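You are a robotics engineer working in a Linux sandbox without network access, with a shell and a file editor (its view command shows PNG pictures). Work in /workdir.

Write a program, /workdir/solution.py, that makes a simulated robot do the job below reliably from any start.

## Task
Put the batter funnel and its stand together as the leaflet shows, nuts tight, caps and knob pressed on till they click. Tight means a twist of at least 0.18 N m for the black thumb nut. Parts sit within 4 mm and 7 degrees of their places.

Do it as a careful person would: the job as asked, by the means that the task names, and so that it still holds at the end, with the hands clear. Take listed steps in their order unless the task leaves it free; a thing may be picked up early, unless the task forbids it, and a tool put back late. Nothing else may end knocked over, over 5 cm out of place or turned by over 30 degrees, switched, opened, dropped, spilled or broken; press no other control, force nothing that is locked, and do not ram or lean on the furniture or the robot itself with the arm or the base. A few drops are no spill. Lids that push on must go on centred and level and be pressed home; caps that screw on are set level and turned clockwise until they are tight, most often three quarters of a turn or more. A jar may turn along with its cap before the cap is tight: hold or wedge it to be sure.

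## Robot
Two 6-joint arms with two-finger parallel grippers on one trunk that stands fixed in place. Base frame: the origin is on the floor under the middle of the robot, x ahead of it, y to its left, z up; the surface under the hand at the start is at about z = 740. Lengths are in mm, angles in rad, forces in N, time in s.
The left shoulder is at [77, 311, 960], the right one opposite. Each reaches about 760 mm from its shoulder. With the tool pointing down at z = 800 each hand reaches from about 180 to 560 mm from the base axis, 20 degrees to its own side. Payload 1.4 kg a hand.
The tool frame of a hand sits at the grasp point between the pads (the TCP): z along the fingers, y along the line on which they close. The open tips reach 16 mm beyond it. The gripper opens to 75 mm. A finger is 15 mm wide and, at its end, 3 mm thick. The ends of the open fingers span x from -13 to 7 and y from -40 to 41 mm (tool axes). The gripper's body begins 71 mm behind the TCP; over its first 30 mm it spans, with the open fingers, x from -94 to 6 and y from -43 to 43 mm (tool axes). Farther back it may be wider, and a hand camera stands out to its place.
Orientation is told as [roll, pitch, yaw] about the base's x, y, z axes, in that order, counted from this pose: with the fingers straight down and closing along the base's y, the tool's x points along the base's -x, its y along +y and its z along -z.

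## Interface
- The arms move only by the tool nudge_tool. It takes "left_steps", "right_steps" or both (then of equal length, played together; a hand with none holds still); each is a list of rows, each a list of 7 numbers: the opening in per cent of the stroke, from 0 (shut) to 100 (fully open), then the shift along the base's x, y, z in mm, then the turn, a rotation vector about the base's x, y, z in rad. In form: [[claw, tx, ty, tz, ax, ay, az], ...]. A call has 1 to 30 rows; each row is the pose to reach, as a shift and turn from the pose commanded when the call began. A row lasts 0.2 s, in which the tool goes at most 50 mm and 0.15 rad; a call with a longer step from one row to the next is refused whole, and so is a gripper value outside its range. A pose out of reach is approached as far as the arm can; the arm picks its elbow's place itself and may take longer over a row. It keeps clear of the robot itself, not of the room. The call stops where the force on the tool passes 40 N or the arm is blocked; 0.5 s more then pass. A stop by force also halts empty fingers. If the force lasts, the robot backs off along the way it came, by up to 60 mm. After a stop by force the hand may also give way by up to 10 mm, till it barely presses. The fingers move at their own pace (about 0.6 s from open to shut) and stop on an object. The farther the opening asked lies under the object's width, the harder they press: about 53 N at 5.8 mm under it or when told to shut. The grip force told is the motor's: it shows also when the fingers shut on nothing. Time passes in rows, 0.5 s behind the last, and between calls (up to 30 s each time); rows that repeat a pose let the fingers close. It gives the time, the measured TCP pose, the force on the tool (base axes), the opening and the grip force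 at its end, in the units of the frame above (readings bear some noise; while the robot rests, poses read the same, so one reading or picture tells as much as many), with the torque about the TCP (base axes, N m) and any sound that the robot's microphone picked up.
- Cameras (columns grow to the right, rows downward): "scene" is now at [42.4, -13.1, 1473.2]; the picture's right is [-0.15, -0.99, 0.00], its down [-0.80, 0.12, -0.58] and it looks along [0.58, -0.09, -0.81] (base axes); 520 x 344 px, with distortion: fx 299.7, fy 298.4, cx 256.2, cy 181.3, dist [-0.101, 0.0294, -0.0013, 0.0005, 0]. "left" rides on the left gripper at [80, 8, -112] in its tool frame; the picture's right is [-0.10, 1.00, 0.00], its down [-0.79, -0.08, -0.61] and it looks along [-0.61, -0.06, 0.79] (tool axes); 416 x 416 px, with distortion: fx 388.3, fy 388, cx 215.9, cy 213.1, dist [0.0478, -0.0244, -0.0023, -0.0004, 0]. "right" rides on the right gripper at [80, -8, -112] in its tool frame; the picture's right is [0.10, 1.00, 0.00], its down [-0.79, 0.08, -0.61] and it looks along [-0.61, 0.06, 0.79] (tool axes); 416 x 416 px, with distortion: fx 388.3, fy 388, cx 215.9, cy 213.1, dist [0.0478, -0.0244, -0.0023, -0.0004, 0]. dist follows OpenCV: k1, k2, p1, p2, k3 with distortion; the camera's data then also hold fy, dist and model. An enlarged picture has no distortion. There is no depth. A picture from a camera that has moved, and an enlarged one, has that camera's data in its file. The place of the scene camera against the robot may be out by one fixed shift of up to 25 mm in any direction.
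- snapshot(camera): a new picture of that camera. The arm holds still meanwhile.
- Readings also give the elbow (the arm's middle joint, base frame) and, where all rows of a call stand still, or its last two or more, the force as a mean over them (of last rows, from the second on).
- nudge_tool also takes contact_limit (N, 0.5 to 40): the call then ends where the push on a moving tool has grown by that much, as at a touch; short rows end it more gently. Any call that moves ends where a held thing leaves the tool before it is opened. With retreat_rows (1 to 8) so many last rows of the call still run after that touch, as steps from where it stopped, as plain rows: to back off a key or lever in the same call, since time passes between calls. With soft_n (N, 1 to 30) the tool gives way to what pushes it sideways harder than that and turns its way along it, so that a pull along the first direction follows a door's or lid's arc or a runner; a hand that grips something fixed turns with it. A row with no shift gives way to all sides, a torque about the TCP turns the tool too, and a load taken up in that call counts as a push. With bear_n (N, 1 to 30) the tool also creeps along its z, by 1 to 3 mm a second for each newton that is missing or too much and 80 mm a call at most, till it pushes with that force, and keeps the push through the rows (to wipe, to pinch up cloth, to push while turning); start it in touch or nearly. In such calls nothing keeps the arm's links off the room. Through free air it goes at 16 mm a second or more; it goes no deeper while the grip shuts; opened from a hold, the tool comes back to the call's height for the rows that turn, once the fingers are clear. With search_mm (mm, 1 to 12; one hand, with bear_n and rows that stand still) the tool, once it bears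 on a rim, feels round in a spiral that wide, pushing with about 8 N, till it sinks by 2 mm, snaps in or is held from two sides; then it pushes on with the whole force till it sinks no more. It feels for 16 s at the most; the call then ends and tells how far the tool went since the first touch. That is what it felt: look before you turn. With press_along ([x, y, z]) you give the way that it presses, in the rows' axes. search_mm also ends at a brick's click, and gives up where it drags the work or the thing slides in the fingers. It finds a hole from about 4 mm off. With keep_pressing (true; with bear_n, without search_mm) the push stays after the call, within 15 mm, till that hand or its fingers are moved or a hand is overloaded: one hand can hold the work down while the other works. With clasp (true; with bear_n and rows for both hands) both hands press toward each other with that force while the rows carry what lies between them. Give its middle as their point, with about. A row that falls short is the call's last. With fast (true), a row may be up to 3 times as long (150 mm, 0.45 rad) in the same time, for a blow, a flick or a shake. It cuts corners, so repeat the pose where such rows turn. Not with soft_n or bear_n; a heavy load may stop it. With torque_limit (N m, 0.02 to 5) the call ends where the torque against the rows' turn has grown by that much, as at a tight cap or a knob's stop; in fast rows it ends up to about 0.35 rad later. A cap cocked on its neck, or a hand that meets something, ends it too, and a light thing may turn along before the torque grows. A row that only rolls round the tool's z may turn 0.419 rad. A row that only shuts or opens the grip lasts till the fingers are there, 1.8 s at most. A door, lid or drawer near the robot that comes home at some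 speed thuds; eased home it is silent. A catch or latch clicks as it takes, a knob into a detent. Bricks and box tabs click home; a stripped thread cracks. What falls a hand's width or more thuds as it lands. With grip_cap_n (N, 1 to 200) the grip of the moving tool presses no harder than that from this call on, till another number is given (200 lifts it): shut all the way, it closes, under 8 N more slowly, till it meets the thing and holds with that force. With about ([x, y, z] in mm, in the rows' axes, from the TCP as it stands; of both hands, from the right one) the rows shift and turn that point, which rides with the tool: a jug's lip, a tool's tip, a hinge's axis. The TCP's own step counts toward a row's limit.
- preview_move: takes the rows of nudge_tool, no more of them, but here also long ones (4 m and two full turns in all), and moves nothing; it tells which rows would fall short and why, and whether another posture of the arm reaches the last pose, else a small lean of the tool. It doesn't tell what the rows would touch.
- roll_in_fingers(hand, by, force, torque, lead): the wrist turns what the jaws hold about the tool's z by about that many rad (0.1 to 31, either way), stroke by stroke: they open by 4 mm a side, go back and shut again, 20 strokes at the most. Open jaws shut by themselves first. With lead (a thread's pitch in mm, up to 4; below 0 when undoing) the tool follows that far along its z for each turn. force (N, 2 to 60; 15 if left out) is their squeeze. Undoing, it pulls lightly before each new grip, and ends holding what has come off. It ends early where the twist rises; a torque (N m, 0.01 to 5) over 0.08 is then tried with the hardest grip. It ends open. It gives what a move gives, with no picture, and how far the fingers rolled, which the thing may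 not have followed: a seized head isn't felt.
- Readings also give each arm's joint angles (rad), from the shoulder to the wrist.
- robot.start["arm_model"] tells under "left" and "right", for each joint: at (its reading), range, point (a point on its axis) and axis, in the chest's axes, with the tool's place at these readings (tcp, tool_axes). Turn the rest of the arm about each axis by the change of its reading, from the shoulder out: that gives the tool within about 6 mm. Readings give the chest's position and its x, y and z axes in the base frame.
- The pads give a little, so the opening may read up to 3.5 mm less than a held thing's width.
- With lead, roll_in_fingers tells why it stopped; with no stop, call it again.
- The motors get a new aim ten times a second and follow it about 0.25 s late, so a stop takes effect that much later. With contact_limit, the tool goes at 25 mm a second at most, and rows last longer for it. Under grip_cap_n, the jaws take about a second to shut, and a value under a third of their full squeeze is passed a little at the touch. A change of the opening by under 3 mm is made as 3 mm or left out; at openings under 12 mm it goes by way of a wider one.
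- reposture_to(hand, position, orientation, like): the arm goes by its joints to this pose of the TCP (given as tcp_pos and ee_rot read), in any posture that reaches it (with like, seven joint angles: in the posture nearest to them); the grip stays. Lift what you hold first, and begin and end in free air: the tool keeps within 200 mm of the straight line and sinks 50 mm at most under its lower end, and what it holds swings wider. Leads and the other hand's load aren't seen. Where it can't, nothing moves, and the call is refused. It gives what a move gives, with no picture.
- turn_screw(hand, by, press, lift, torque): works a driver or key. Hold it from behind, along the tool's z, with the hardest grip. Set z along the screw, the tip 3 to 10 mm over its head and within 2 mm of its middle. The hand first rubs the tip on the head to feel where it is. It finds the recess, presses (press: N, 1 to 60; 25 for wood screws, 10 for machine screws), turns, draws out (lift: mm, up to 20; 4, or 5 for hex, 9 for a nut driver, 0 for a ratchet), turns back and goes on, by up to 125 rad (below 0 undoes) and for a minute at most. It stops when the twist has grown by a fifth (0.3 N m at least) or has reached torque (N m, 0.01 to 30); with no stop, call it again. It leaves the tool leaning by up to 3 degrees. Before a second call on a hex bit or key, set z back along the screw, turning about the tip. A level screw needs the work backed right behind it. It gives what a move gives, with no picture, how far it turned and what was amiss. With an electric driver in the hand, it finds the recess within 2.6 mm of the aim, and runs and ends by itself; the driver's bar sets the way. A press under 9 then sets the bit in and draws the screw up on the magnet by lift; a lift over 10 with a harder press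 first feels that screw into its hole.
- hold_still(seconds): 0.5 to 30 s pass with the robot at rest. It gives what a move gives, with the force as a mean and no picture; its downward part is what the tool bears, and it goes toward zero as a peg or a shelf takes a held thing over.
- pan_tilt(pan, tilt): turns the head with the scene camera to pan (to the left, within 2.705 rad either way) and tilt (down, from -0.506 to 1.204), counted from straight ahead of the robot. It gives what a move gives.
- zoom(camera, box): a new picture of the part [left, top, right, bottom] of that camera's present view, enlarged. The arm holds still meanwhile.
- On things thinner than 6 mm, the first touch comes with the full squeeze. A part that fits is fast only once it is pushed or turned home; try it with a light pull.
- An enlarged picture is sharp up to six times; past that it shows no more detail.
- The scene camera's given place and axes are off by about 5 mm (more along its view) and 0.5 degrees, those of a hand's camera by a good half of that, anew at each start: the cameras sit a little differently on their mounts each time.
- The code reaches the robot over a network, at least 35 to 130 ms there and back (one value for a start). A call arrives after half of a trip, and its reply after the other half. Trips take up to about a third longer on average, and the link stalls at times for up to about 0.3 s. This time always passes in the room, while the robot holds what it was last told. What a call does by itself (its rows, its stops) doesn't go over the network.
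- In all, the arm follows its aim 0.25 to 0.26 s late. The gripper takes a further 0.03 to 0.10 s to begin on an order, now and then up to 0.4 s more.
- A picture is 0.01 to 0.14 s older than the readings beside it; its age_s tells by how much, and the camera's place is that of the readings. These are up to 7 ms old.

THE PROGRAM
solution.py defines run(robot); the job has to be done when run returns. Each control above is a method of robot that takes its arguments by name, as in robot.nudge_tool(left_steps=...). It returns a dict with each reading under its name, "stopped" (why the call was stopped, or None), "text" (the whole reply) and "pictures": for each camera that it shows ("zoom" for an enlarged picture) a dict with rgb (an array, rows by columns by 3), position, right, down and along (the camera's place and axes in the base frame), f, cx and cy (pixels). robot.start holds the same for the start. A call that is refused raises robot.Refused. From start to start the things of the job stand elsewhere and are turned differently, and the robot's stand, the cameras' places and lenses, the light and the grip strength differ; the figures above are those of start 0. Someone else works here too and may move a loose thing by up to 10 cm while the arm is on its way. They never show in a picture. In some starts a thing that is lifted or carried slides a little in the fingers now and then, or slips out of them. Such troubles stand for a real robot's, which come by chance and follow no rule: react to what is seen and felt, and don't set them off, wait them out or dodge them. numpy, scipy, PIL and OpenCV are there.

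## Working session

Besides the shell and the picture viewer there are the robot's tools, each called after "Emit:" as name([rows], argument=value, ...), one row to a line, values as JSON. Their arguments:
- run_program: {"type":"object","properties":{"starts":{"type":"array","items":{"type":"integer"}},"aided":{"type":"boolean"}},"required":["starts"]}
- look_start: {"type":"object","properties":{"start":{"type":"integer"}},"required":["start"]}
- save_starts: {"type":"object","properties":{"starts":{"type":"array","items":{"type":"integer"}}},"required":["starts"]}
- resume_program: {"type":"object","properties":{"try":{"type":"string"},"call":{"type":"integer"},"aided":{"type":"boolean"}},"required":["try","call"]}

Start 0 reads:
time_s: 0.0
left_tcp_pos: [267.3, 460.1, 969.7]
left_ee_rot: [0.012, 0.002, 0.007]
left_wrist_force: [0.4, 0.4, 0.5]
left_ft_torque: [-0.01, -0.02, 0.02]
left_grip_width: 75.0
left_gripper_force: 0.0
left_joint angles: [-0.562, 0.094, 0.0, 1.768, 1.274, 1.581, -0.555]
left_elbow: [97.9, 324.1, 1223.0]
right_tcp_pos: [306.6, -129.2, 1011.2]
right_ee_rot: [0.012, 0.0, 0.004]
right_wrist_force: [-0.6, -1.1, -0.1]
right_ft_torque: [0.03, -0.02, 0.01]
right_grip_width: 75.0
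right_gripper_force: 0.1
right_joint angles: [0.525, 0.253, 0.0, 1.415, 1.468, 1.56, 0.522]
right_elbow: [135.0, -257.1, 1216.0]
chest position: [-0.0, 0.1, 960.1]
chest axes: [[1.0, 0.0, 0.0], [0.0, 1.0, 0.0], [0.0, 0.0, 1.0]]
head pan, tilt: [-0.148, 0.949]
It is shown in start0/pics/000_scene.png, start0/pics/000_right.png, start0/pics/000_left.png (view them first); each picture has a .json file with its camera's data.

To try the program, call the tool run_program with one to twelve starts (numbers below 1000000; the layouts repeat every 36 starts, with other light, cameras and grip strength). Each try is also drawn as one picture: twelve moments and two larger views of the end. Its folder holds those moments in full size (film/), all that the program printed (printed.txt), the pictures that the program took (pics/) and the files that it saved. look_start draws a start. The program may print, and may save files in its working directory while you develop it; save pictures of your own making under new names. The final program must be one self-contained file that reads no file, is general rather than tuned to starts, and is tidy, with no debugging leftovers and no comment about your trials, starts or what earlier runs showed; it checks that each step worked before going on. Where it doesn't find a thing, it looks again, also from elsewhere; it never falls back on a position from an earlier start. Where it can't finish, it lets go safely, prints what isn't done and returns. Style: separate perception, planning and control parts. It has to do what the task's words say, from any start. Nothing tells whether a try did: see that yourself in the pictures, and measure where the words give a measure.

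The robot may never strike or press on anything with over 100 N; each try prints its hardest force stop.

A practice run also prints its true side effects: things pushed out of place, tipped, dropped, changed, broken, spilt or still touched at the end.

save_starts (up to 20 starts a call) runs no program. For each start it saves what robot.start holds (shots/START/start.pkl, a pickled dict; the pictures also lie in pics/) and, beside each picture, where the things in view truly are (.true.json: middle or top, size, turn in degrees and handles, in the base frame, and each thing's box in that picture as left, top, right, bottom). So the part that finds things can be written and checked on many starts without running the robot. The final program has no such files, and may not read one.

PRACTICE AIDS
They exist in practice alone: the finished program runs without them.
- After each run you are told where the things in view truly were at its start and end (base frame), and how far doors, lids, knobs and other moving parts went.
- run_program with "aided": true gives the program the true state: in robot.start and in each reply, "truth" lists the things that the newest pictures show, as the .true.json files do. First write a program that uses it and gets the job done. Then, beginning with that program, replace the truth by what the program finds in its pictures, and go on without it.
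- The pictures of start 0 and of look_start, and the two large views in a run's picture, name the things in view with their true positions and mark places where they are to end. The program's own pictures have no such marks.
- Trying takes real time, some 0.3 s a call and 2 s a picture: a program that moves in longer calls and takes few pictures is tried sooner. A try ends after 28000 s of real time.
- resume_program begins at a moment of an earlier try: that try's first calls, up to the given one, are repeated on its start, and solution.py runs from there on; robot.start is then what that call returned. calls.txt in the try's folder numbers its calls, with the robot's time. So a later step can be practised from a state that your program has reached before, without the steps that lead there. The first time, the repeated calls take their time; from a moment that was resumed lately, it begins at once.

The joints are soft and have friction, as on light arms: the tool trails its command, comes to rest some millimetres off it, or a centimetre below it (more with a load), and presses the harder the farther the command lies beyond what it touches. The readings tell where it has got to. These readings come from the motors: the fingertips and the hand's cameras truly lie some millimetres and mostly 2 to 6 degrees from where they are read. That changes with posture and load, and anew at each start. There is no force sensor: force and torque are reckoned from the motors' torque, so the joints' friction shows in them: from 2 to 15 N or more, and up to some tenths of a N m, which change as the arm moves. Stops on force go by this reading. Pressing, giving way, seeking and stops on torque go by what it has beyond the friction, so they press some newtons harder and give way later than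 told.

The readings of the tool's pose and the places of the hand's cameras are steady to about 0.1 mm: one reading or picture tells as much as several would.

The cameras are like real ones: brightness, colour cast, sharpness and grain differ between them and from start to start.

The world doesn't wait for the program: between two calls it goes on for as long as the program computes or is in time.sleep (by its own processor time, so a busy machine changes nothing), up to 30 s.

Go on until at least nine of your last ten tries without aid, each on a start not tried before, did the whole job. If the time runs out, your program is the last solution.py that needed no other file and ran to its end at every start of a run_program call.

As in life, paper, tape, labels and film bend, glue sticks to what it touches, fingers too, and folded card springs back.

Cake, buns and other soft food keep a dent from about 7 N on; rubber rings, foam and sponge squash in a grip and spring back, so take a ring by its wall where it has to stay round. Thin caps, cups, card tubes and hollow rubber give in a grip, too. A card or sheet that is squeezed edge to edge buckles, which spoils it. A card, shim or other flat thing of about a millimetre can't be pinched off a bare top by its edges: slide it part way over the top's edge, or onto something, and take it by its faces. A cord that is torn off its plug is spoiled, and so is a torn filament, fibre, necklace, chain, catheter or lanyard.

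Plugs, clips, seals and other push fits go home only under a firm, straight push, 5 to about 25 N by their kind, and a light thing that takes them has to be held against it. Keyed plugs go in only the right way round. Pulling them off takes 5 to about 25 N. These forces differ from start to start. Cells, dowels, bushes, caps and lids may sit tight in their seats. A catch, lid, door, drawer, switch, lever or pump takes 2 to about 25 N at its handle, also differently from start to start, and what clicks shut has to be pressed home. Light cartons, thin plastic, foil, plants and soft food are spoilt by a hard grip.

```bash
cd /workdir; ls -laR . | head -50; cat start0/pics/*.json; nproc; free -g; python3 -c "import numpy, scipy, cv2, PIL; print(numpy.__version__, scipy.__version__, cv2.__version__, PIL.__version__)"
```

```text
.:
total 16
drwxr-xr-x  4 agent agent 4096 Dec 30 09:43 .
drwxr-xr-x 22 root  root  4096 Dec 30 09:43 ..
drwxr-xr-x  2 agent agent 4096 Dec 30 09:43 pics
drwxr-xr-x  3 agent agent 4096 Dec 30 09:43 start0

./pics:
total 8
drwxr-xr-x 2 agent agent 4096 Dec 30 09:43 .
drwxr-xr-x 4 agent agent 4096 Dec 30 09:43 ..

./start0:
total 12
drwxr-xr-x 3 agent agent 4096 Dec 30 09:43 .
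drwxr-xr-x 4 agent agent 4096 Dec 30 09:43 ..
drwxr-xr-x 2 agent agent 4096 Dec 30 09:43 pics

./start0/pics:
total 720
drwxr-xr-x 2 agent agent   4096 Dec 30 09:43 .
drwxr-xr-x 3 agent agent   4096 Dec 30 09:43 ..
-rw-r--r-- 1 agent agent    276 Jan  1  1970 000_left.json
-rw-r--r-- 1 agent agent 218051 Jan  1  1970 000_left.png
-rw-r--r-- 1 agent agent    276 Jan  1  1970 000_right.json
-rw-r--r-- 1 agent agent 260199 Jan  1  1970 000_right.png
-rw-r--r-- 1 agent agent    272 Jan  1  1970 000_scene.json
-rw-r--r-- 1 agent agent 233081 Jan  1  1970 000_scene.png
{"position": [187.9, 465.7, 1081.7], "right": [0.0914, 0.9958, 0.0111], "down": [0.7889, -0.0792, 0.6094], "along": [0.6077, -0.047, -0.7928], "f": 388.3, "cx": 215.9, "cy": 213.1, "fy": 388.0, "dist": [0.0478, -0.0244, -0.0023, -0.0004, 0], "model": "radial", "age_s": 0.028}{"position": [226.4, -138.2, 1121.7], "right": [-0.1004, 0.9949, 0.0107], "down": [0.7874, 0.0728, 0.612], "along": [0.6081, 0.0699, -0.7908], "f": 388.3, "cx": 215.9, "cy": 213.1, "fy": 388.0, "dist": [0.0478, -0.0244, -0.0023, -0.0004, 0], "model": "radial", "age_s": 0.032}{"position": [42.4, -13.1, 1473.2], "right": [-0.147, -0.9891, 0.0], "down": [-0.8041, 0.1195, -0.5824], "along": [0.5761, -0.0856, -0.8129], "f": 299.7, "cx": 256.2, "cy": 181.3, "fy": 298.4, "dist": [-0.101, 0.0294, -0.0013, 0.0005, 0], "model": "radial", "age_s": 0.02}2
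               total        used        free      shared  buff/cache   available
Mem:               3           0           3           0           0           3
Swap:              0           0           0
2.3.5 1.16.1 4.12.0 12.3.0
```

View /workdir/start0/pics/000_scene.png

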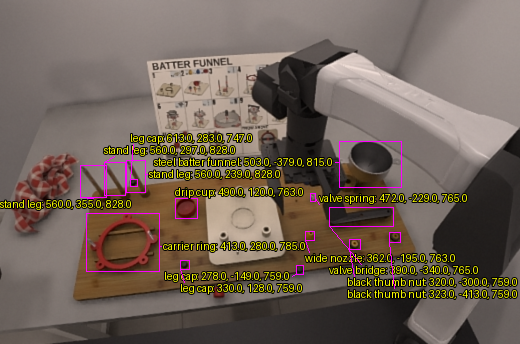

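View /workdir/start0/pics/000_right.png

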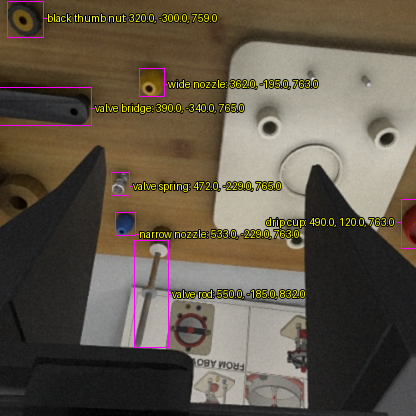

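View /workdir/start0/pics/000_left.png

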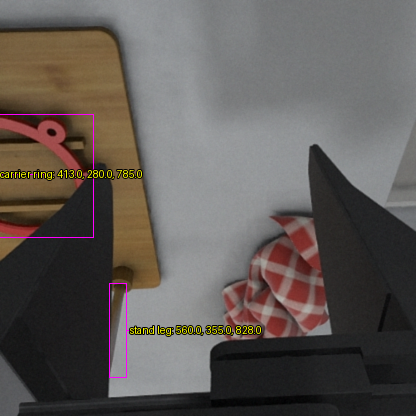

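Emit:
save_starts(starts=[0,1,2,3,4,5,6,7,8,9,10,11,12,13,14,15,16,17])

```text
shots/0: start.pkl, pics/000_scene.true.json, pics/000_right.true.json, pics/000_left.true.json
shots/1: start.pkl, pics/000_scene.true.json, pics/000_right.true.json, pics/000_left.true.json
shots/2: start.pkl, pics/000_scene.true.json, pics/000_right.true.json, pics/000_left.true.json
shots/3: start.pkl, pics/000_scene.true.json, pics/000_right.true.json, pics/000_left.true.json
shots/4: start.pkl, pics/000_scene.true.json, pics/000_right.true.json, pics/000_left.true.json
shots/5: start.pkl, pics/000_scene.true.json, pics/000_right.true.json, pics/000_left.true.json
shots/6: start.pkl, pics/000_scene.true.json, pics/000_right.true.json, pics/000_left.true.json
shots/7: start.pkl, pics/000_scene.true.json, pics/000_right.true.json, pics/000_left.true.json
shots/8: start.pkl, pics/000_scene.true.json, pics/000_right.true.json, pics/000_left.true.json
shots/9: start.pkl, pics/000_scene.true.json, pics/000_right.true.json, pics/000_left.true.json
shots/10: start.pkl, pics/000_scene.true.json, pics/000_right.true.json, pics/000_left.true.json
shots/11: start.pkl, pics/000_scene.true.json, pics/000_right.true.json, pics/000_left.true.json
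shots/12: start.pkl, pics/000_scene.true.json, pics/000_right.true.json, pics/000_left.true.json
shots/13: start.pkl, pics/000_scene.true.json, pics/000_right.true.json, pics/000_left.true.json
shots/14: start.pkl, pics/000_scene.true.json, pics/000_right.true.json, pics/000_left.true.json
shots/15: start.pkl, pics/000_scene.true.json, pics/000_right.true.json, pics/000_left.true.json
shots/16: start.pkl, pics/000_scene.true.json, pics/000_right.true.json, pics/000_left.true.json
shots/17: start.pkl, pics/000_scene.true.json, pics/000_right.true.json, pics/000_left.true.json
```

Emit:
look_start(start=1)

```text
time_s: 0.0
left_tcp_pos: [265.7, 454.8, 969.8]
left_ee_rot: [0.003, 0.012, 0.004]
left_wrist_force: [0.1, -0.7, 0.0]
left_ft_torque: [0.01, 0.0, -0.01]
left_grip_width: 75.0
left_gripper_force: 0.1
left_joint angles: [-0.55, 0.093, 0.0, 1.772, 1.286, 1.581, -0.546]
left_elbow: [98.0, 322.9, 1222.7]
right_tcp_pos: [341.8, -195.7, 971.3]
right_ee_rot: [-0.014, 0.012, 0.002]
right_wrist_force: [-1.3, -0.6, -0.3]
right_ft_torque: [0.01, 0.03, -0.04]
right_grip_width: 75.0
right_gripper_force: 0.1
right_joint angles: [0.314, 0.283, 0.0, 1.538, 1.337, 1.58, 0.312]
right_elbow: [149.1, -271.0, 1213.0]
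chest position: [-0.1, 0.1, 960.0]
chest axes: [[1.0, 0.0, 0.0], [0.0, 1.0, 0.0], [0.0, 0.0, 1.0]]
head pan, tilt: [-0.176, 1.051]
pictures: runs/002_start1/pics/000_scene.png, runs/002_start1/pics/000_right.png, runs/002_start1/pics/000_left.png
```

```bash
cd /workdir; ls; ls shots/0 shots/0/pics runs runs/*; cat shots/0/pics/000_scene.true.json; echo; cat shots/0/pics/000_right.true.json
```

```text
pics
runs
shots
start0
runs:
002_start1

runs/002_start1:
pics

shots/0:
pics
start.pkl

shots/0/pics:
000_left.json
000_left.png
000_left.true.json
000_right.json
000_right.png
000_right.true.json
000_scene.json
000_scene.png
000_scene.true.json
{"time_s": 0.0, "things": [{"name": "stand leg", "centre": [560.0, 355.0, 828.0], "size": [12.0, 12.0, 152.0], "yaw": -90.0, "tilt": 0, "foot_top_z": [752.0, 904.0], "box": [80, 165, 106, 197]}, {"name": "stand leg", "centre": [560.0, 297.0, 828.0], "size": [12.0, 12.0, 152.0], "yaw": -90.0, "tilt": 0, "foot_top_z": [752.0, 904.0], "box": [104, 162, 125, 195]}, {"name": "stand leg", "centre": [560.0, 239.0, 828.0], "size": [12.0, 12.0, 152.0], "yaw": -90.0, "tilt": 0, "foot_top_z": [752.0, 904.0], "box": [126, 160, 145, 192]}, {"name": "drip cup", "centre": [490.0, 120.0, 763.0], "size": [55.0, 55.0, 22.0], "yaw": -157.0, "tilt": 0, "foot_top_z": [752.0, 774.0], "box": [175, 198, 197, 218]}, {"name": "narrow nozzle", "centre": [533.0, -229.0, 763.0], "size": [22.0, 22.0, 23.0], "yaw": 108.0, "tilt": 0, "foot_top_z": [752.0, 775.0]}, {"name": "wide nozzle", "centre": [362.0, -195.0, 763.0], "size": [22.0, 22.0, 23.0], "yaw": 40.0, "tilt": 0, "foot_top_z": [752.0, 775.0], "box": [305, 231, 314, 240]}, {"name": "carrier ring", "centre": [413.0, 280.0, 785.0], "size": [175.0, 158.0, 47.0], "yaw": -90.0, "tilt": 0, "foot_top_z": [762.0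, 809.0], "box": [86, 213, 159, 271]}, {"name": "steel batter funnel", "centre": [503.0, -379.0, 815.0], "size": [173.0, 110.0, 126.0], "yaw": 81.0, "tilt": 0, "foot_top_z": [752.0, 878.0], "box": [339, 141, 401, 187]}, {"name": "valve rod", "centre": [550.0, -185.0, 832.0], "size": [21.0, 21.0, 161.0], "yaw": -90.0, "tilt": 0, "foot_top_z": [752.0, 913.0]}, {"name": "valve spring", "centre": [472.0, -229.0, 765.0], "size": [14.0, 14.0, 26.0], "yaw": -170.0, "tilt": 0, "foot_top_z": [752.0, 778.0], "box": [310, 193, 315, 201]}, {"name": "valve bridge", "centre": [390.0, -340.0, 765.0], "size": [177.0, 26.0, 26.0], "yaw": -90.0, "tilt": 0, "foot_top_z": [752.0, 778.0], "box": [329, 207, 393, 226]}, {"name": "leg cap", "centre": [613.0, 283.0, 747.0], "size": [18.0, 18.0, 14.0], "yaw": -24.0, "tilt": 0, "foot_top_z": [740.0, 754.0], "box": [130, 179, 137, 186]}, {"name": "leg cap", "centre": [278.0, -149.0, 759.0], "size": [18.0, 18.0, 14.0], "yaw": 98.0, "tilt": 0, "foot_top_z": [752.0, 766.0], "box": [296, 265, 303, 274]}, {"name": "leg cap", "centre": [330.0, 128.0, 759.0], "size": [18.0, 18.0, 14.0], "yaw": -122.0, "tilt": 0, "foot_top_z": [752.0, 766.0], "box": [180, 260, 189, 269]}, {"name": "black thumb nut", "centre": [320.0, -300.0, 759.0], "size": [26.0, 26.0, 14.0], "yaw": -90.0, "tilt": 0, "foot_top_z": [752.0, 766.0], "box": [349, 239, 360, 249]}, {"name": "black thumb nut", "centre": [323.0, -413.0, 759.0], "size": [26.0, 26.0, 14.0], "yaw": -42.0, "tilt": 0, "foot_top_z": [752.0, 766.0], "box": [389, 232, 400, 242]}]}
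{"time_s": 0.0, "things": [{"name": "stand leg", "centre": [560.0, 355.0, 828.0], "size": [12.0, 12.0, 152.0], "yaw": -90.0, "tilt": 0, "foot_top_z": [752.0, 904.0]}, {"name": "stand leg", "centre": [560.0, 297.0, 828.0], "size": [12.0, 12.0, 152.0], "yaw": -90.0, "tilt": 0, "foot_top_z": [752.0, 904.0]}, {"name": "stand leg", "centre": [560.0, 239.0, 828.0], "size": [12.0, 12.0, 152.0], "yaw": -90.0, "tilt": 0, "foot_top_z": [752.0, 904.0]}, {"name": "drip cup", "centre": [490.0, 120.0, 763.0], "size": [55.0, 55.0, 22.0], "yaw": -157.0, "tilt": 0, "foot_top_z": [752.0, 774.0], "box": [401, 199, 433, 248]}, {"name": "narrow nozzle", "centre": [533.0, -229.0, 763.0], "size": [22.0, 22.0, 23.0], "yaw": 108.0, "tilt": 0, "foot_top_z": [752.0, 775.0], "box": [115, 212, 135, 235]}, {"name": "wide nozzle", "centre": [362.0, -195.0, 763.0], "size": [22.0, 22.0, 23.0], "yaw": 40.0, "tilt": 0, "foot_top_z": [752.0, 775.0], "box": [139, 68, 164, 96]}, {"name": "carrier ring", "centre": [413.0, 280.0, 785.0], "size": [175.0, 158.0, 47.0], "yaw": -90.0, "tilt": 0, "foot_top_z": [762.0, 809.0]}, {"name": "steel batter funnel", "centre": [503.0, -379.0, 815.0], "size": [173.0, 110.0, 126.0], "yaw": 81.0, "tilt": 0, "foot_top_z": [752.0, 878.0]}, {"name": "valve rod", "centre": [550.0, -185.0, 832.0], "size": [21.0, 21.0, 161.0], "yaw": -90.0, "tilt": 0, "foot_top_z": [752.0, 913.0], "box": [134, 240, 168, 347]}, {"name": "valve spring", "centre": [472.0, -229.0, 765.0], "size": [14.0, 14.0, 26.0], "yaw": -170.0, "tilt": 0, "foot_top_z": [752.0, 778.0], "box": [111, 172, 129, 195]}, {"name": "valve bridge", "centre": [390.0, -340.0, 765.0], "size": [177.0, 26.0, 26.0], "yaw": -90.0, "tilt": 0, "foot_top_z": [752.0, 778.0], "box": [-3, 87, 91, 125]}, {"name": "leg cap", "centre": [613.0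, 283.0, 747.0], "size": [18.0, 18.0, 14.0], "yaw": -24.0, "tilt": 0, "foot_top_z": [740.0, 754.0]}, {"name": "leg cap", "centre": [278.0, -149.0, 759.0], "size": [18.0, 18.0, 14.0], "yaw": 98.0, "tilt": 0, "foot_top_z": [752.0, 766.0]}, {"name": "leg cap", "centre": [330.0, 128.0, 759.0], "size": [18.0, 18.0, 14.0], "yaw": -122.0, "tilt": 0, "foot_top_z": [752.0, 766.0]}, {"name": "black thumb nut", "centre": [320.0, -300.0, 759.0], "size": [26.0, 26.0, 14.0], "yaw": -90.0, "tilt": 0, "foot_top_z": [752.0, 766.0], "box": [7, 1, 43, 37]}, {"name": "black thumb nut", "centre": [323.0, -413.0, 759.0], "size": [26.0, 26.0, 14.0], "yaw": -42.0, "tilt": 0, "foot_top_z": [752.0, 766.0]}]}
```

View /workdir/runs/002_start1/pics/000_scene.png

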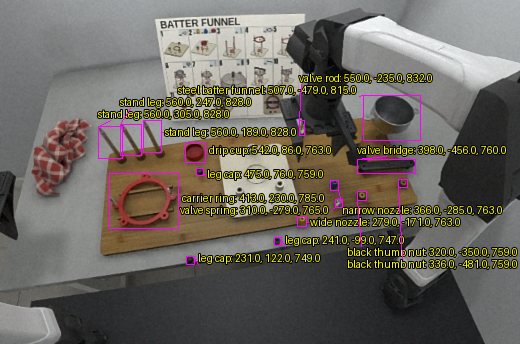

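```bash
cd /workdir; cat > show_truth.py <<'E'
import json,sys,glob
for s in sys.argv[1:]:
    seen={}
    print('== start',s)
    d=json.load(open(f'shots/{s}/pics/000_scene.true.json'))
    for t in d['things']:
        print('  ',t['name'],t['centre'],t['size'],t['yaw'],t['tilt'],{k:v for k,v in t.items() if k not in('name','centre','size','yaw','tilt','box','foot_top_z')})
E
python3 show_truth.py 1 2 3; python3 - <<'E'
import pickle
d=pickle.load(open('/workdir/shots/0/start.pkl','rb'))
for k,v in d.items():
    if k=='pictures':
        for c,p in v.items(): print(c,{a:(b if a!='rgb' else b.shape) for a,b in p.items()})
    else: print(k,':',v)
E
```

```text
== start 1
   stand leg [560.0, 305.0, 828.0] [12.0, 12.0, 152.0] -90.0 0 {}
   stand leg [560.0, 247.0, 828.0] [12.0, 12.0, 152.0] -90.0 0 {}
   stand leg [560.0, 189.0, 828.0] [12.0, 12.0, 152.0] -90.0 0 {}
   drip cup [542.0, 86.0, 763.0] [55.0, 55.0, 22.0] -11.0 0 {}
   narrow nozzle [366.0, -285.0, 763.0] [22.0, 22.0, 23.0] 127.0 0 {}
   wide nozzle [279.0, -171.0, 763.0] [22.0, 22.0, 23.0] -148.0 0 {}
   carrier ring [413.0, 230.0, 785.0] [175.0, 158.0, 47.0] -90.0 0 {}
   steel batter funnel [507.0, -479.0, 815.0] [173.0, 110.0, 126.0] -90.0 0 {}
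   valve rod [550.0, -235.0, 832.0] [21.0, 21.0, 161.0] -90.0 0 {}
   valve spring [310.0, -279.0, 765.0] [14.0, 14.0, 26.0] -24.0 0 {}
   valve bridge [398.0, -456.0, 760.0] [177.0, 26.0, 26.0] 88.0 5 {}
   leg cap [241.0, -99.0, 747.0] [18.0, 18.0, 14.0] 104.0 180 {}
   leg cap [231.0, 122.0, 749.0] [18.0, 18.0, 14.0] 108.0 90 {}
   leg cap [475.0, 76.0, 759.0] [18.0, 18.0, 14.0] 70.0 0 {}
   black thumb nut [320.0, -350.0, 759.0] [26.0, 26.0, 14.0] -90.0 0 {}
   black thumb nut [336.0, -481.0, 759.0] [26.0, 26.0, 14.0] 104.0 0 {}
== start 2
   stand leg [610.0, 455.0, 828.0] [12.0, 12.0, 152.0] -90.0 0 {}
   stand leg [610.0, 397.0, 828.0] [12.0, 12.0, 152.0] -90.0 0 {}
   stand leg [610.0, 339.0, 828.0] [12.0, 12.0, 152.0] -90.0 0 {}
   drip cup [617.0, 256.0, 763.0] [55.0, 55.0, 22.0] -105.0 0 {}
   narrow nozzle [426.0, -101.0, 763.0] [22.0, 22.0, 23.0] -95.0 0 {}
   wide nozzle [511.0, -120.0, 763.0] [22.0, 22.0, 23.0] -138.0 0 {}
   carrier ring [463.0, 380.0, 785.0] [175.0, 158.0, 47.0] -90.0 0 {}
   steel batter funnel [555.0, -240.0, 815.0] [173.0, 110.0, 126.0] -90.0 0 {}
   valve rod [600.0, -85.0, 832.0] [21.0, 21.0, 161.0] -90.0 0 {}
   valve spring [339.0, 31.0, 765.0] [14.0, 14.0, 26.0] 74.0 0 {}
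   valve bridge [440.0, -240.0, 765.0] [177.0, 26.0, 26.0] -90.0 0 {}
   leg cap [338.0, 314.0, 759.0] [18.0, 18.0, 14.0] 26.0 0 {}
   leg cap [479.0, 265.0, 759.0] [18.0, 18.0, 14.0] -17.0 0 {}
   leg cap [328.0, 371.0, 759.0] [18.0, 18.0, 14.0] 28.0 0 {}
   black thumb nut [370.0, -200.0, 759.0] [26.0, 26.0, 14.0] -90.0 0 {}
   black thumb nut [486.0, -372.0, 753.0] [26.0, 26.0, 14.0] 0.0 90 {}
== start 3
   stand leg [610.0, 347.0, 828.0] [12.0, 12.0, 152.0] -90.0 0 {}
   stand leg [610.0, 289.0, 828.0] [12.0, 12.0, 152.0] -90.0 0 {}
   drip cup [314.0, 63.0, 760.0] [55.0, 55.0, 22.0] 77.0 20 {}
   narrow nozzle [429.0, 214.0, 763.0] [22.0, 22.0, 23.0] -149.0 0 {}
   wide nozzle [328.0, -140.0, 763.0] [22.0, 22.0, 23.0] -172.0 0 {}
   carrier ring [463.0, 330.0, 785.0] [175.0, 158.0, 47.0] -90.0 0 {}
   valve rod [600.0, -135.0, 832.0] [21.0, 21.0, 161.0] -90.0 0 {}
   valve spring [664.0, -184.0, 746.0] [14.0, 14.0, 26.0] -83.0 90 {}
   valve bridge [440.0, -290.0, 765.0] [177.0, 26.0, 26.0] -90.0 0 {}
   leg cap [639.0, 191.0, 759.0] [18.0, 18.0, 14.0] 12.0 0 {}
   leg cap [331.0, 306.0, 759.0] [18.0, 18.0, 14.0] -75.0 0 {}
   leg cap [338.0, -76.0, 759.0] [18.0, 18.0, 14.0] -148.0 0 {}
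   black thumb nut [370.0, -250.0, 759.0] [26.0, 26.0, 14.0] -90.0 0 {}
   black thumb nut [394.0, -336.0, 759.0] [26.0, 26.0, 14.0] -136.0 0 {}
   valve knob [408.0, -171.0, 763.0] [26.0, 26.0, 22.0] -109.0 0 {}
   enamel foot plate [473.0, 20.0, 771.0] [190.0, 215.0, 38.0] -90.0 0 {}
stopped : None
text : time_s: 0.0
left_tcp_pos: [267.3, 460.1, 969.7]
left_ee_rot: [0.012, 0.002, 0.007]
left_wrist_force: [0.4, 0.4, 0.5]
left_ft_torque: [-0.01, -0.02, 0.02]
left_grip_width: 75.0
left_gripper_force: 0.0
left_joint angles: [-0.562, 0.094, 0.0, 1.768, 1.274, 1.581, -0.555]
left_elbow: [97.9, 324.1, 1223.0]
right_tcp_pos: [306.6, -129.2, 1011.2]
right_ee_rot: [0.012, 0.0, 0.004]
right_wrist_force: [-0.6, -1.1, -0.1]
right_ft_torque: [0.03, -0.02, 0.01]
right_grip_width: 75.0
right_gripper_force: 0.1
right_joint angles: [0.525, 0.253, 0.0, 1.415, 1.468, 1.56, 0.522]
right_elbow: [135.0, -257.1, 1216.0]
chest position: [-0.0, 0.1, 960.1]
chest axes: [[1.0, 0.0, 0.0], [0.0, 1.0, 0.0], [0.0, 0.0, 1.0]]
head pan, tilt: [-0.148, 0.949]
time_s : 0.0
left_tcp_pos : [267.3, 460.1, 969.7]
left_ee_rot : [0.012, 0.002, 0.007]
left_wrist_force : [0.4, 0.4, 0.5]
left_ft_torque : [-0.01, -0.02, 0.02]
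left_grip_width : 75.0
left_gripper_force : 0.0
left_joint angles : [-0.562, 0.094, 0.0, 1.768, 1.274, 1.581, -0.555]
left_elbow : [97.9, 324.1, 1223.0]
right_tcp_pos : [306.6, -129.2, 1011.2]
right_ee_rot : [0.012, 0.0, 0.004]
right_wrist_force : [-0.6, -1.1, -0.1]
right_ft_torque : [0.03, -0.02, 0.01]
right_grip_width : 75.0
right_gripper_force : 0.1
right_joint angles : [0.525, 0.253, 0.0, 1.415, 1.468, 1.56, 0.522]
right_elbow : [135.0, -257.1, 1216.0]
chest position : [-0.0, 0.1, 960.1]
chest axes : [[1.0, 0.0, 0.0], [0.0, 1.0, 0.0], [0.0, 0.0, 1.0]]
head pan, tilt : [-0.148, 0.949]
scene {'position': array([  42.4,  -13.1, 1473.2]), 'right': array([-0.147 , -0.9891,  0.    ]), 'down': array([-0.8041,  0.1195, -0.5824]), 'along': array([ 0.5761, -0.0856, -0.8129]), 'f': 299.7, 'cx': 256.2, 'cy': 181.3, 'fy': 298.4, 'dist': array([-0.101 ,  0.0294, -0.0013,  0.0005,  0.    ]), 'model': 'radial', 'age_s': 0.02, 'rgb': (344, 520, 3)}
right {'position': array([ 226.4, -138.2, 1121.7]), 'right': array([-0.1004,  0.9949,  0.0107]), 'down': array([0.7874, 0.0728, 0.612 ]), 'along': array([ 0.6081,  0.0699, -0.7908]), 'f': 388.3, 'cx': 215.9, 'cy': 213.1, 'fy': 388.0, 'dist': array([ 0.0478, -0.0244, -0.0023, -0.0004,  0.    ]), 'model': 'radial', 'age_s': 0.032, 'rgb': (416, 416, 3)}
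left {'position': array([ 187.9,  465.7, 1081.7]), 'right': array([0.0914, 0.9958, 0.0111]), 'down': array([ 0.7889, -0.0792,  0.6094]), 'along': array([ 0.6077, -0.047 , -0.7928]), 'f': 388.3, 'cx': 215.9, 'cy': 213.1, 'fy': 388.0, 'dist': array([ 0.0478, -0.0244, -0.0023, -0.0004,  0.    ]), 'model': 'radial', 'age_s': 0.028, 'rgb': (416, 416, 3)}
arm_model : {'left': {'at': [-0.56182, 0.09495, 0.0, 1.76767, 1.27392, 1.58214, -0.55501], 'range': [[-2.58309, 3.01942], [-1.53589, 2.05949], [0.0, 0.0], [0.03491, 3.05433], [-1.53589, 1.53589], [0.03491, 3.10669], [-2.05949, 2.05949]], 'point': [[60.0, 300.0, -40.9], [76.9, 310.6, 0.0], [76.9, 310.6, 0.0], [98.1, 324.0, 262.8], [311.3, 458.1, 249.8], [345.0, 479.4, 176.0], [311.5, 458.8, 140.5]], 'axis': [[0.0, 0.0, -1.0], [-0.5327, 0.8463, 0.0], [0.0, 0.0, 0.0], [-0.5327, 0.8463, 0.0], [-0.5327, 0.8463, 0.0], [0.8463, 0.5327, 0.0051], [0.0017, -0.0123, 0.9999]], 'slides': [False, False, False, False, False, False, False], 'tcp': [267.3, 460.1, 9.6], 'tool_axes': [[-1.0, -0.0069, 0.0016], [-0.0068, 0.9999, 0.0123], [-0.0017, 0.0123, -0.9999]]}, 'right': {'at': [0.52604, 0.25342, 0.0, 1.41476, 1.46817, 1.56032, 0.52255], 'range': [[-2.58309, 3.01942], [-1.53589, 2.05949], [0.0, 0.0], [0.03491, 3.05433], [-1.53589, 1.53589], [0.03491, 3.10669], [-2.05949, 2.05949]], 'point': [[60.0, -300.0, -40.9], [77.3, -289.9, 0.0], [77.3, -289.9, 0.0], [134.5, -256.7, 255.6], [350.4, -131.3, 291.5], [385.0, -111.3, 217.7], [350.8, -130.7, 182.2]], 'axis': [[0.0, 0.0, 1.0], [-0.5021, 0.8648, 0.0], [0.0, 0.0, 0.0], [-0.5021, 0.8648, 0.0], [-0.5021, 0.8648, 0.0], [-0.8648, -0.5021, -0.0053], [-0.0006, 0.0117, -0.9999]], 'slides': [False, False, False, False, False, False, False], 'tcp': [306.7, -129.4, 51.2], 'tool_axes': [[-1.0, -0.0034, 0.0006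], [-0.0034, 0.9999, 0.0117], [-0.0006, 0.0117, -0.9999]]}}
```

```bash
cd /workdir; cat > solution.py <<'E'
import numpy as np
def run(robot):
    s=robot.start
    p=np.array(s['right_tcp_pos'])
    d=np.array([250,-480,1020])-p
    n=10
    r=robot.nudge_tool(right_steps=[[100,*(d*(i+1)/n),0,0,0] for i in range(n)])
    print(r.keys()); print(r['text'])
    r=robot.pan_tilt(pan=0.0,tilt=0.8)
    print(r['text'])
    r=robot.snapshot(camera='scene')
    print(r['text'])
    r=robot.zoom(camera='scene',box=[100,70,330,222])
    print(r['text'], r['pictures']['zoom']['rgb'].shape)
    print({k:v for k,v in r['pictures']['zoom'].items() if k!='rgb'})
E
```

```text
(no output)
```

Emit:
run_program(starts=[0], aided=true)

```text
start 0: the program ran to its end; ended at 4 s after 4 calls; force stops 0; side effects: none; picture: runs/003_start0/film.png
truly, at the start (base frame, mm): stand leg middle [560.0, 355.0, 828.0], turned -90.0 degrees; stand leg middle [560.0, 297.0, 828.0], turned -90.0 degrees; stand leg middle [560.0, 239.0, 828.0], turned -90.0 degrees; drip cup middle [490.0, 120.0, 763.0], turned -157.0 degrees; narrow nozzle middle [533.0, -229.0, 763.0], turned 108.0 degrees; wide nozzle middle [362.0, -195.0, 763.0], turned 40.0 degrees; carrier ring middle [413.0, 280.0, 785.0], turned -90.0 degrees; steel batter funnel middle [503.0, -379.0, 815.0], turned 81.0 degrees; valve rod middle [550.0, -185.0, 832.0], turned -90.0 degrees; valve spring middle [472.0, -229.0, 765.0], turned -170.0 degrees; valve bridge middle [390.0, -340.0, 765.0], turned -90.0 degrees; leg cap middle [613.0, 283.0, 747.0], turned -24.0 degrees; leg cap middle [278.0, -149.0, 759.0], turned 98.0 degrees; leg cap middle [330.0, 128.0, 759.0], turned -122.0 degrees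; black thumb nut middle [320.0, -300.0, 759.0], turned -90.0 degrees; black thumb nut middle [323.0, -413.0, 759.0], turned -42.0 degrees
truly, at the end (base frame, mm): stand leg middle [560.0, 355.0, 828.0], turned -90.0 degrees; stand leg middle [560.0, 297.0, 828.0], turned -90.0 degrees; stand leg middle [560.0, 239.0, 828.0], turned -90.0 degrees; drip cup middle [490.0, 120.0, 763.0], turned -157.0 degrees; narrow nozzle middle [533.0, -229.0, 763.0], turned 108.0 degrees; wide nozzle middle [362.0, -195.0, 763.0], turned 40.0 degrees; carrier ring middle [413.0, 280.0, 785.0], turned -90.0 degrees; steel batter funnel middle [503.0, -379.0, 815.0], turned 81.0 degrees; valve rod middle [550.0, -185.0, 832.0], turned -90.0 degrees; valve spring middle [472.0, -229.0, 765.0], turned -170.0 degrees; valve bridge middle [390.0, -340.0, 765.0], turned -90.0 degrees; leg cap middle [613.0, 283.0, 747.0], turned -24.0 degrees; leg cap middle [278.0, -149.0, 759.0], turned 98.0 degrees; leg cap middle [330.0, 128.0, 759.0], turned -122.0 degrees; black thumb nut middle [320.0, -300.0, 759.0], turned -90.0 degrees; black thumb nut middle [323.0, -413.0, 759.0], turned -42.0 degrees
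dict_keys(['stopped', 'text', 'time_s', 'left_tcp_pos', 'left_ee_rot', 'left_wrist_force', 'left_ft_torque', 'left_grip_width', 'left_gripper_force', 'left_joint angles', 'left_elbow', 'right_tcp_pos', 'right_ee_rot', 'right_wrist_force', 'right_ft_torque', 'right_grip_width', 'right_gripper_force', 'right_joint angles', 'right_elbow', "right joints allow a turn about the tool's z of", 'chest position', 'chest axes', 'head pan, tilt', 'truth', 'pictures'])
time_s: 2.6
left_tcp_pos: [267.3, 460.1, 969.7]
left_ee_rot: [0.012, 0.002, 0.007]
left_wrist_force: [0.2, 0.0, -0.3]
left_ft_torque: [-0.01, 0.0, -0.02]
left_grip_width: 75.0
left_gripper_force: 0.1
left_joint angles: [-0.562, 0.094, 0.0, 1.768, 1.274, 1.583, -0.555]
left_elbow: [97.9, 324.1, 1223.0]
right_tcp_pos: [247.0, -480.3, 1021.2]
right_ee_rot: [-0.005, 0.004, 0.0]
right_wrist_force: [-2.6, 2.9, -2.2]
right_ft_torque: [-0.08, 0.0, -0.02]
right_grip_width: 75.0
right_gripper_force: 0.0
right_joint angles: [-0.658, 0.091, 0.0, 1.567, 1.484, 1.576, -0.66]
right_elbow: [95.0, -327.2, 1222.9]
right joints allow a turn about the tool's z of: [2.967, -1.396]
chest position: [-0.0, 0.1, 960.1]
chest axes: [[1.0, 0.0, 0.0], [0.0, 1.0, 0.0], [0.0, 0.0, 1.0]]
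head pan, tilt: [-0.148, 0.949]
time_s: 3.8
left_tcp_pos: [267.3, 460.1, 969.7]
left_ee_rot: [0.012, 0.002, 0.007]
left_wrist_force: [-0.3, -0.1, -0.8]
left_ft_torque: [-0.02, 0.02, 0.0]
left_grip_width: 75.0
left_gripper_force: 0.1
left_joint angles: [-0.562, 0.094, 0.0, 1.768, 1.274, 1.583, -0.555]
left_elbow: [97.9, 324.1, 1223.0]
right_tcp_pos: [247.2, -480.4, 1021.1]
right_ee_rot: [-0.003, 0.002, 0.0]
right_wrist_force: [-2.0, 1.9, -2.6]
right_ft_torque: [-0.1, -0.03, -0.01]
right_grip_width: 75.0
right_gripper_force: 0.0
right_joint angles: [-0.66, 0.091, 0.0, 1.567, 1.484, 1.576, -0.658]
right_elbow: [95.0, -327.2, 1222.9]
chest position: [-0.0, 0.1, 960.1]
chest axes: [[1.0, 0.0, 0.0], [0.0, 1.0, 0.0], [0.0, 0.0, 1.0]]
head pan, tilt: [0.002, 0.801]
taken
2.19 times; it has an f, cx and cy of its own (347, 520, 3)
{'position': array([5.4500e+01, 1.0000e-01, 1.4874e+03]), 'right': array([ 0.001, -1.   ,  0.   ]), 'down': array([-7.177e-01, -7.000e-04, -6.963e-01]), 'along': array([ 6.963e-01,  7.000e-04, -7.177e-01]), 'f': 655.7, 'cx': 355.6, 'cy': 254.0, 'age_s': 0.039}
```

```bash
cd /workdir; ls -R runs/003_start0; cat runs/003_start0/calls.txt
```

```text
runs/003_start0:
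calls.txt
film
film.png
pics
printed.txt
solution.py

runs/003_start0/film:
00_0s.png
01_0s.png
02_0s.png
03_4s.png
04_4s.png
05_4s.png
06_4s.png
07_4s.png
08_4s.png
09_4s.png
10_4s.png
11_4s.png

runs/003_start0/pics:
000_left.json
000_left.png
000_right.json
000_right.png
000_scene.json
000_scene.png
003_scene.json
003_scene.png
004_zoom.json
004_zoom.png
1 2.6 s nudge_tool
2 3.8 s pan_tilt
3 3.9 s snapshot
4 4.0 s zoom
```

View /workdir/runs/003_start0/film.png

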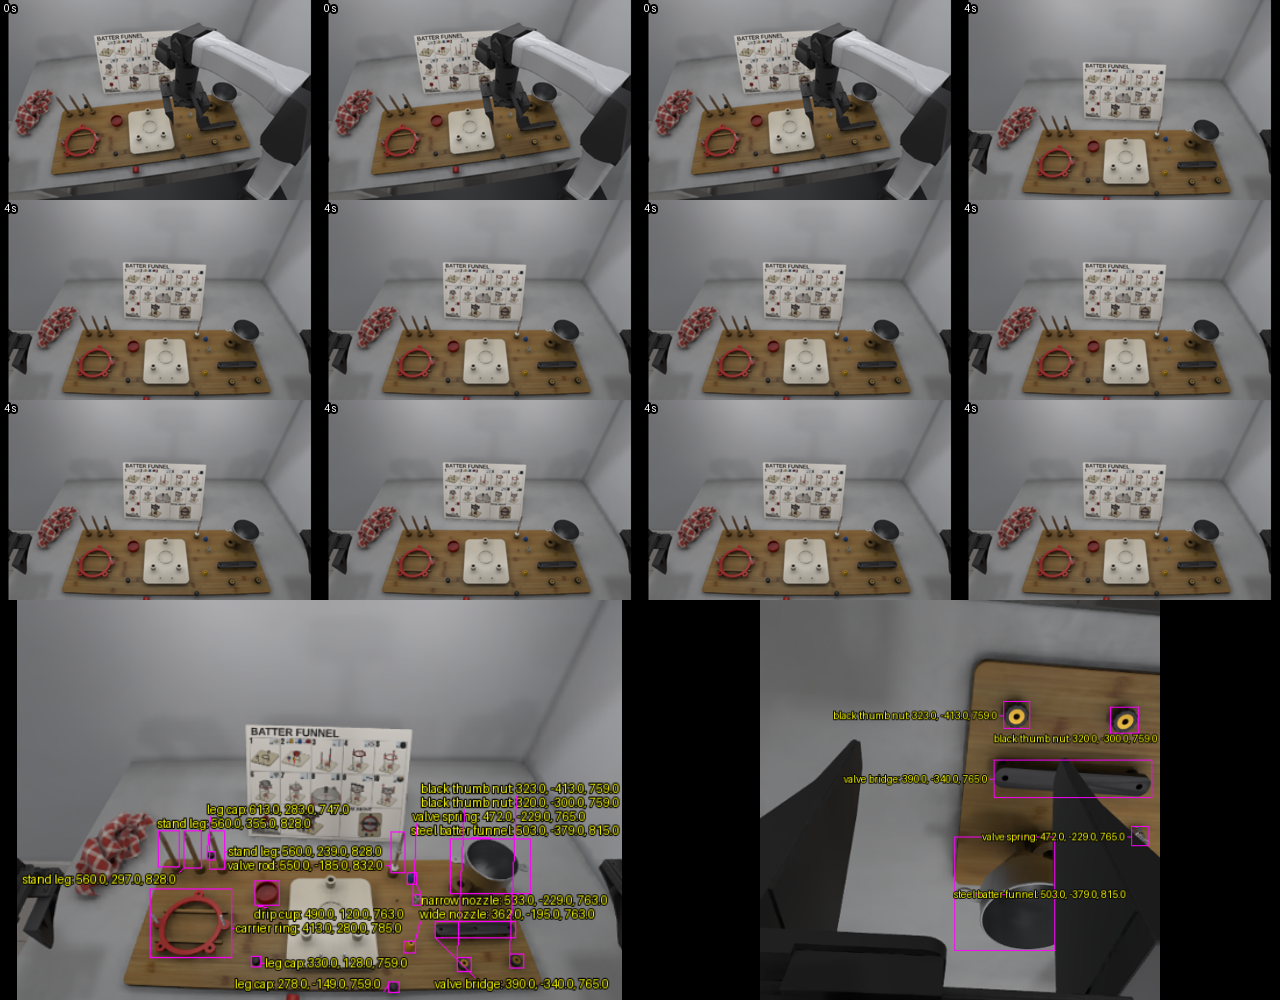

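```bash
cd /workdir; cat > solution.py <<'E'
import numpy as np
from PIL import Image
def run(robot):
    s=robot.start
    p=np.array(s['right_tcp_pos'])
    d=np.array([250,-480,1020])-p
    n=10
    r=robot.nudge_tool(right_steps=[[100,*(d*(i+1)/n),0,0,0] for i in range(n)])
    r=robot.pan_tilt(pan=0.0,tilt=0.8)
    r=robot.zoom(camera='scene',box=[190,100,346,212])
    k=0
    for y in (112,148):
        for x in (194,262):
            r=robot.zoom(camera='scene',box=[x,y,x+84,y+56])
    r=robot.pan_tilt(pan=0.0,tilt=1.05)
    r=robot.snapshot(camera='scene')
    for y in (95,175):
        for x in (80,195,310):
            r=robot.zoom(camera='scene',box=[x,y,x+135,y+90])
E
```

```text
(no output)
```

Emit:
run_program(starts=[0])

```text
start 0: the program ran to its end; ended at 6 s after 15 calls; force stops 0; side effects: none; picture: runs/004_start0/film.png
truly, at the start (base frame, mm): stand leg middle [560.0, 355.0, 828.0], turned -90.0 degrees; stand leg middle [560.0, 297.0, 828.0], turned -90.0 degrees; stand leg middle [560.0, 239.0, 828.0], turned -90.0 degrees; drip cup middle [490.0, 120.0, 763.0], turned -157.0 degrees; narrow nozzle middle [533.0, -229.0, 763.0], turned 108.0 degrees; wide nozzle middle [362.0, -195.0, 763.0], turned 40.0 degrees; carrier ring middle [413.0, 280.0, 785.0], turned -90.0 degrees; steel batter funnel middle [503.0, -379.0, 815.0], turned 81.0 degrees; valve rod middle [550.0, -185.0, 832.0], turned -90.0 degrees; valve spring middle [472.0, -229.0, 765.0], turned -170.0 degrees; valve bridge middle [390.0, -340.0, 765.0], turned -90.0 degrees; leg cap middle [613.0, 283.0, 747.0], turned -24.0 degrees; leg cap middle [278.0, -149.0, 759.0], turned 98.0 degrees; leg cap middle [330.0, 128.0, 759.0],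 turned -122.0 degrees; black thumb nut middle [320.0, -300.0, 759.0], turned -90.0 degrees; black thumb nut middle [323.0, -413.0, 759.0], turned -42.0 degrees
truly, at the end (base frame, mm): stand leg middle [560.0, 355.0, 828.0], turned -90.0 degrees; stand leg middle [560.0, 297.0, 828.0], turned -90.0 degrees; stand leg middle [560.0, 239.0, 828.0], turned -90.0 degrees; drip cup middle [490.0, 120.0, 763.0], turned -157.0 degrees; narrow nozzle middle [533.0, -229.0, 763.0], turned 108.0 degrees; wide nozzle middle [362.0, -195.0, 763.0], turned 40.0 degrees; carrier ring middle [413.0, 280.0, 785.0], turned -90.0 degrees; steel batter funnel middle [503.0, -379.0, 815.0], turned 81.0 degrees; valve rod middle [550.0, -185.0, 832.0], turned -90.0 degrees; valve spring middle [472.0, -229.0, 765.0], turned -170.0 degrees; valve bridge middle [390.0, -340.0, 765.0], turned -90.0 degrees; leg cap middle [613.0, 283.0, 747.0], turned -24.0 degrees; leg cap middle [278.0, -149.0, 759.0], turned 98.0 degrees; leg cap middle [330.0, 128.0, 759.0], turned -122.0 degrees; black thumb nut middle [320.0, -300.0, 759.0], turned -90.0 degrees; black thumb nut middle [323.0, -413.0, 759.0], turned -42.0 degrees
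```

```bash
cd /workdir; cat > mont.py <<'E'
import sys
from PIL import Image
def mont(files,out,cols=2,scale=1.0):
    ims=[Image.open(f).convert('RGB') for f in files]
    ims=[i.resize((int(i.width*scale),int(i.height*scale)),Image.LANCZOS) for i in ims]
    w=max(i.width for i in ims);h=max(i.height for i in ims)
    rows=(len(ims)+cols-1)//cols
    M=Image.new('RGB',(w*cols,h*rows))
    for k,i in enumerate(ims): M.paste(i,((k%cols)*w,(k//cols)*h))
    M.save(out)
if __name__=='__main__':
    mont(sys.argv[4:],sys.argv[1],int(sys.argv[2]),float(sys.argv[3]))
E
ls runs/004_start0/pics/*.png; P=runs/004_start0/pics; python3 mont.py pics/a.png 2 1.6 $P/00[4-7]_zoom.png; python3 mont.py pics/b.png 3 1.2 $P/01[0-5]_zoom.png
```

```text
runs/004_start0/pics/000_left.png
runs/004_start0/pics/000_right.png
runs/004_start0/pics/000_scene.png
runs/004_start0/pics/003_zoom.png
runs/004_start0/pics/004_zoom.png
runs/004_start0/pics/005_zoom.png
runs/004_start0/pics/006_zoom.png
runs/004_start0/pics/007_zoom.png
runs/004_start0/pics/010_scene.png
runs/004_start0/pics/011_zoom.png
runs/004_start0/pics/012_zoom.png
runs/004_start0/pics/013_zoom.png
runs/004_start0/pics/014_zoom.png
runs/004_start0/pics/015_zoom.png
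runs/004_start0/pics/016_zoom.png
```

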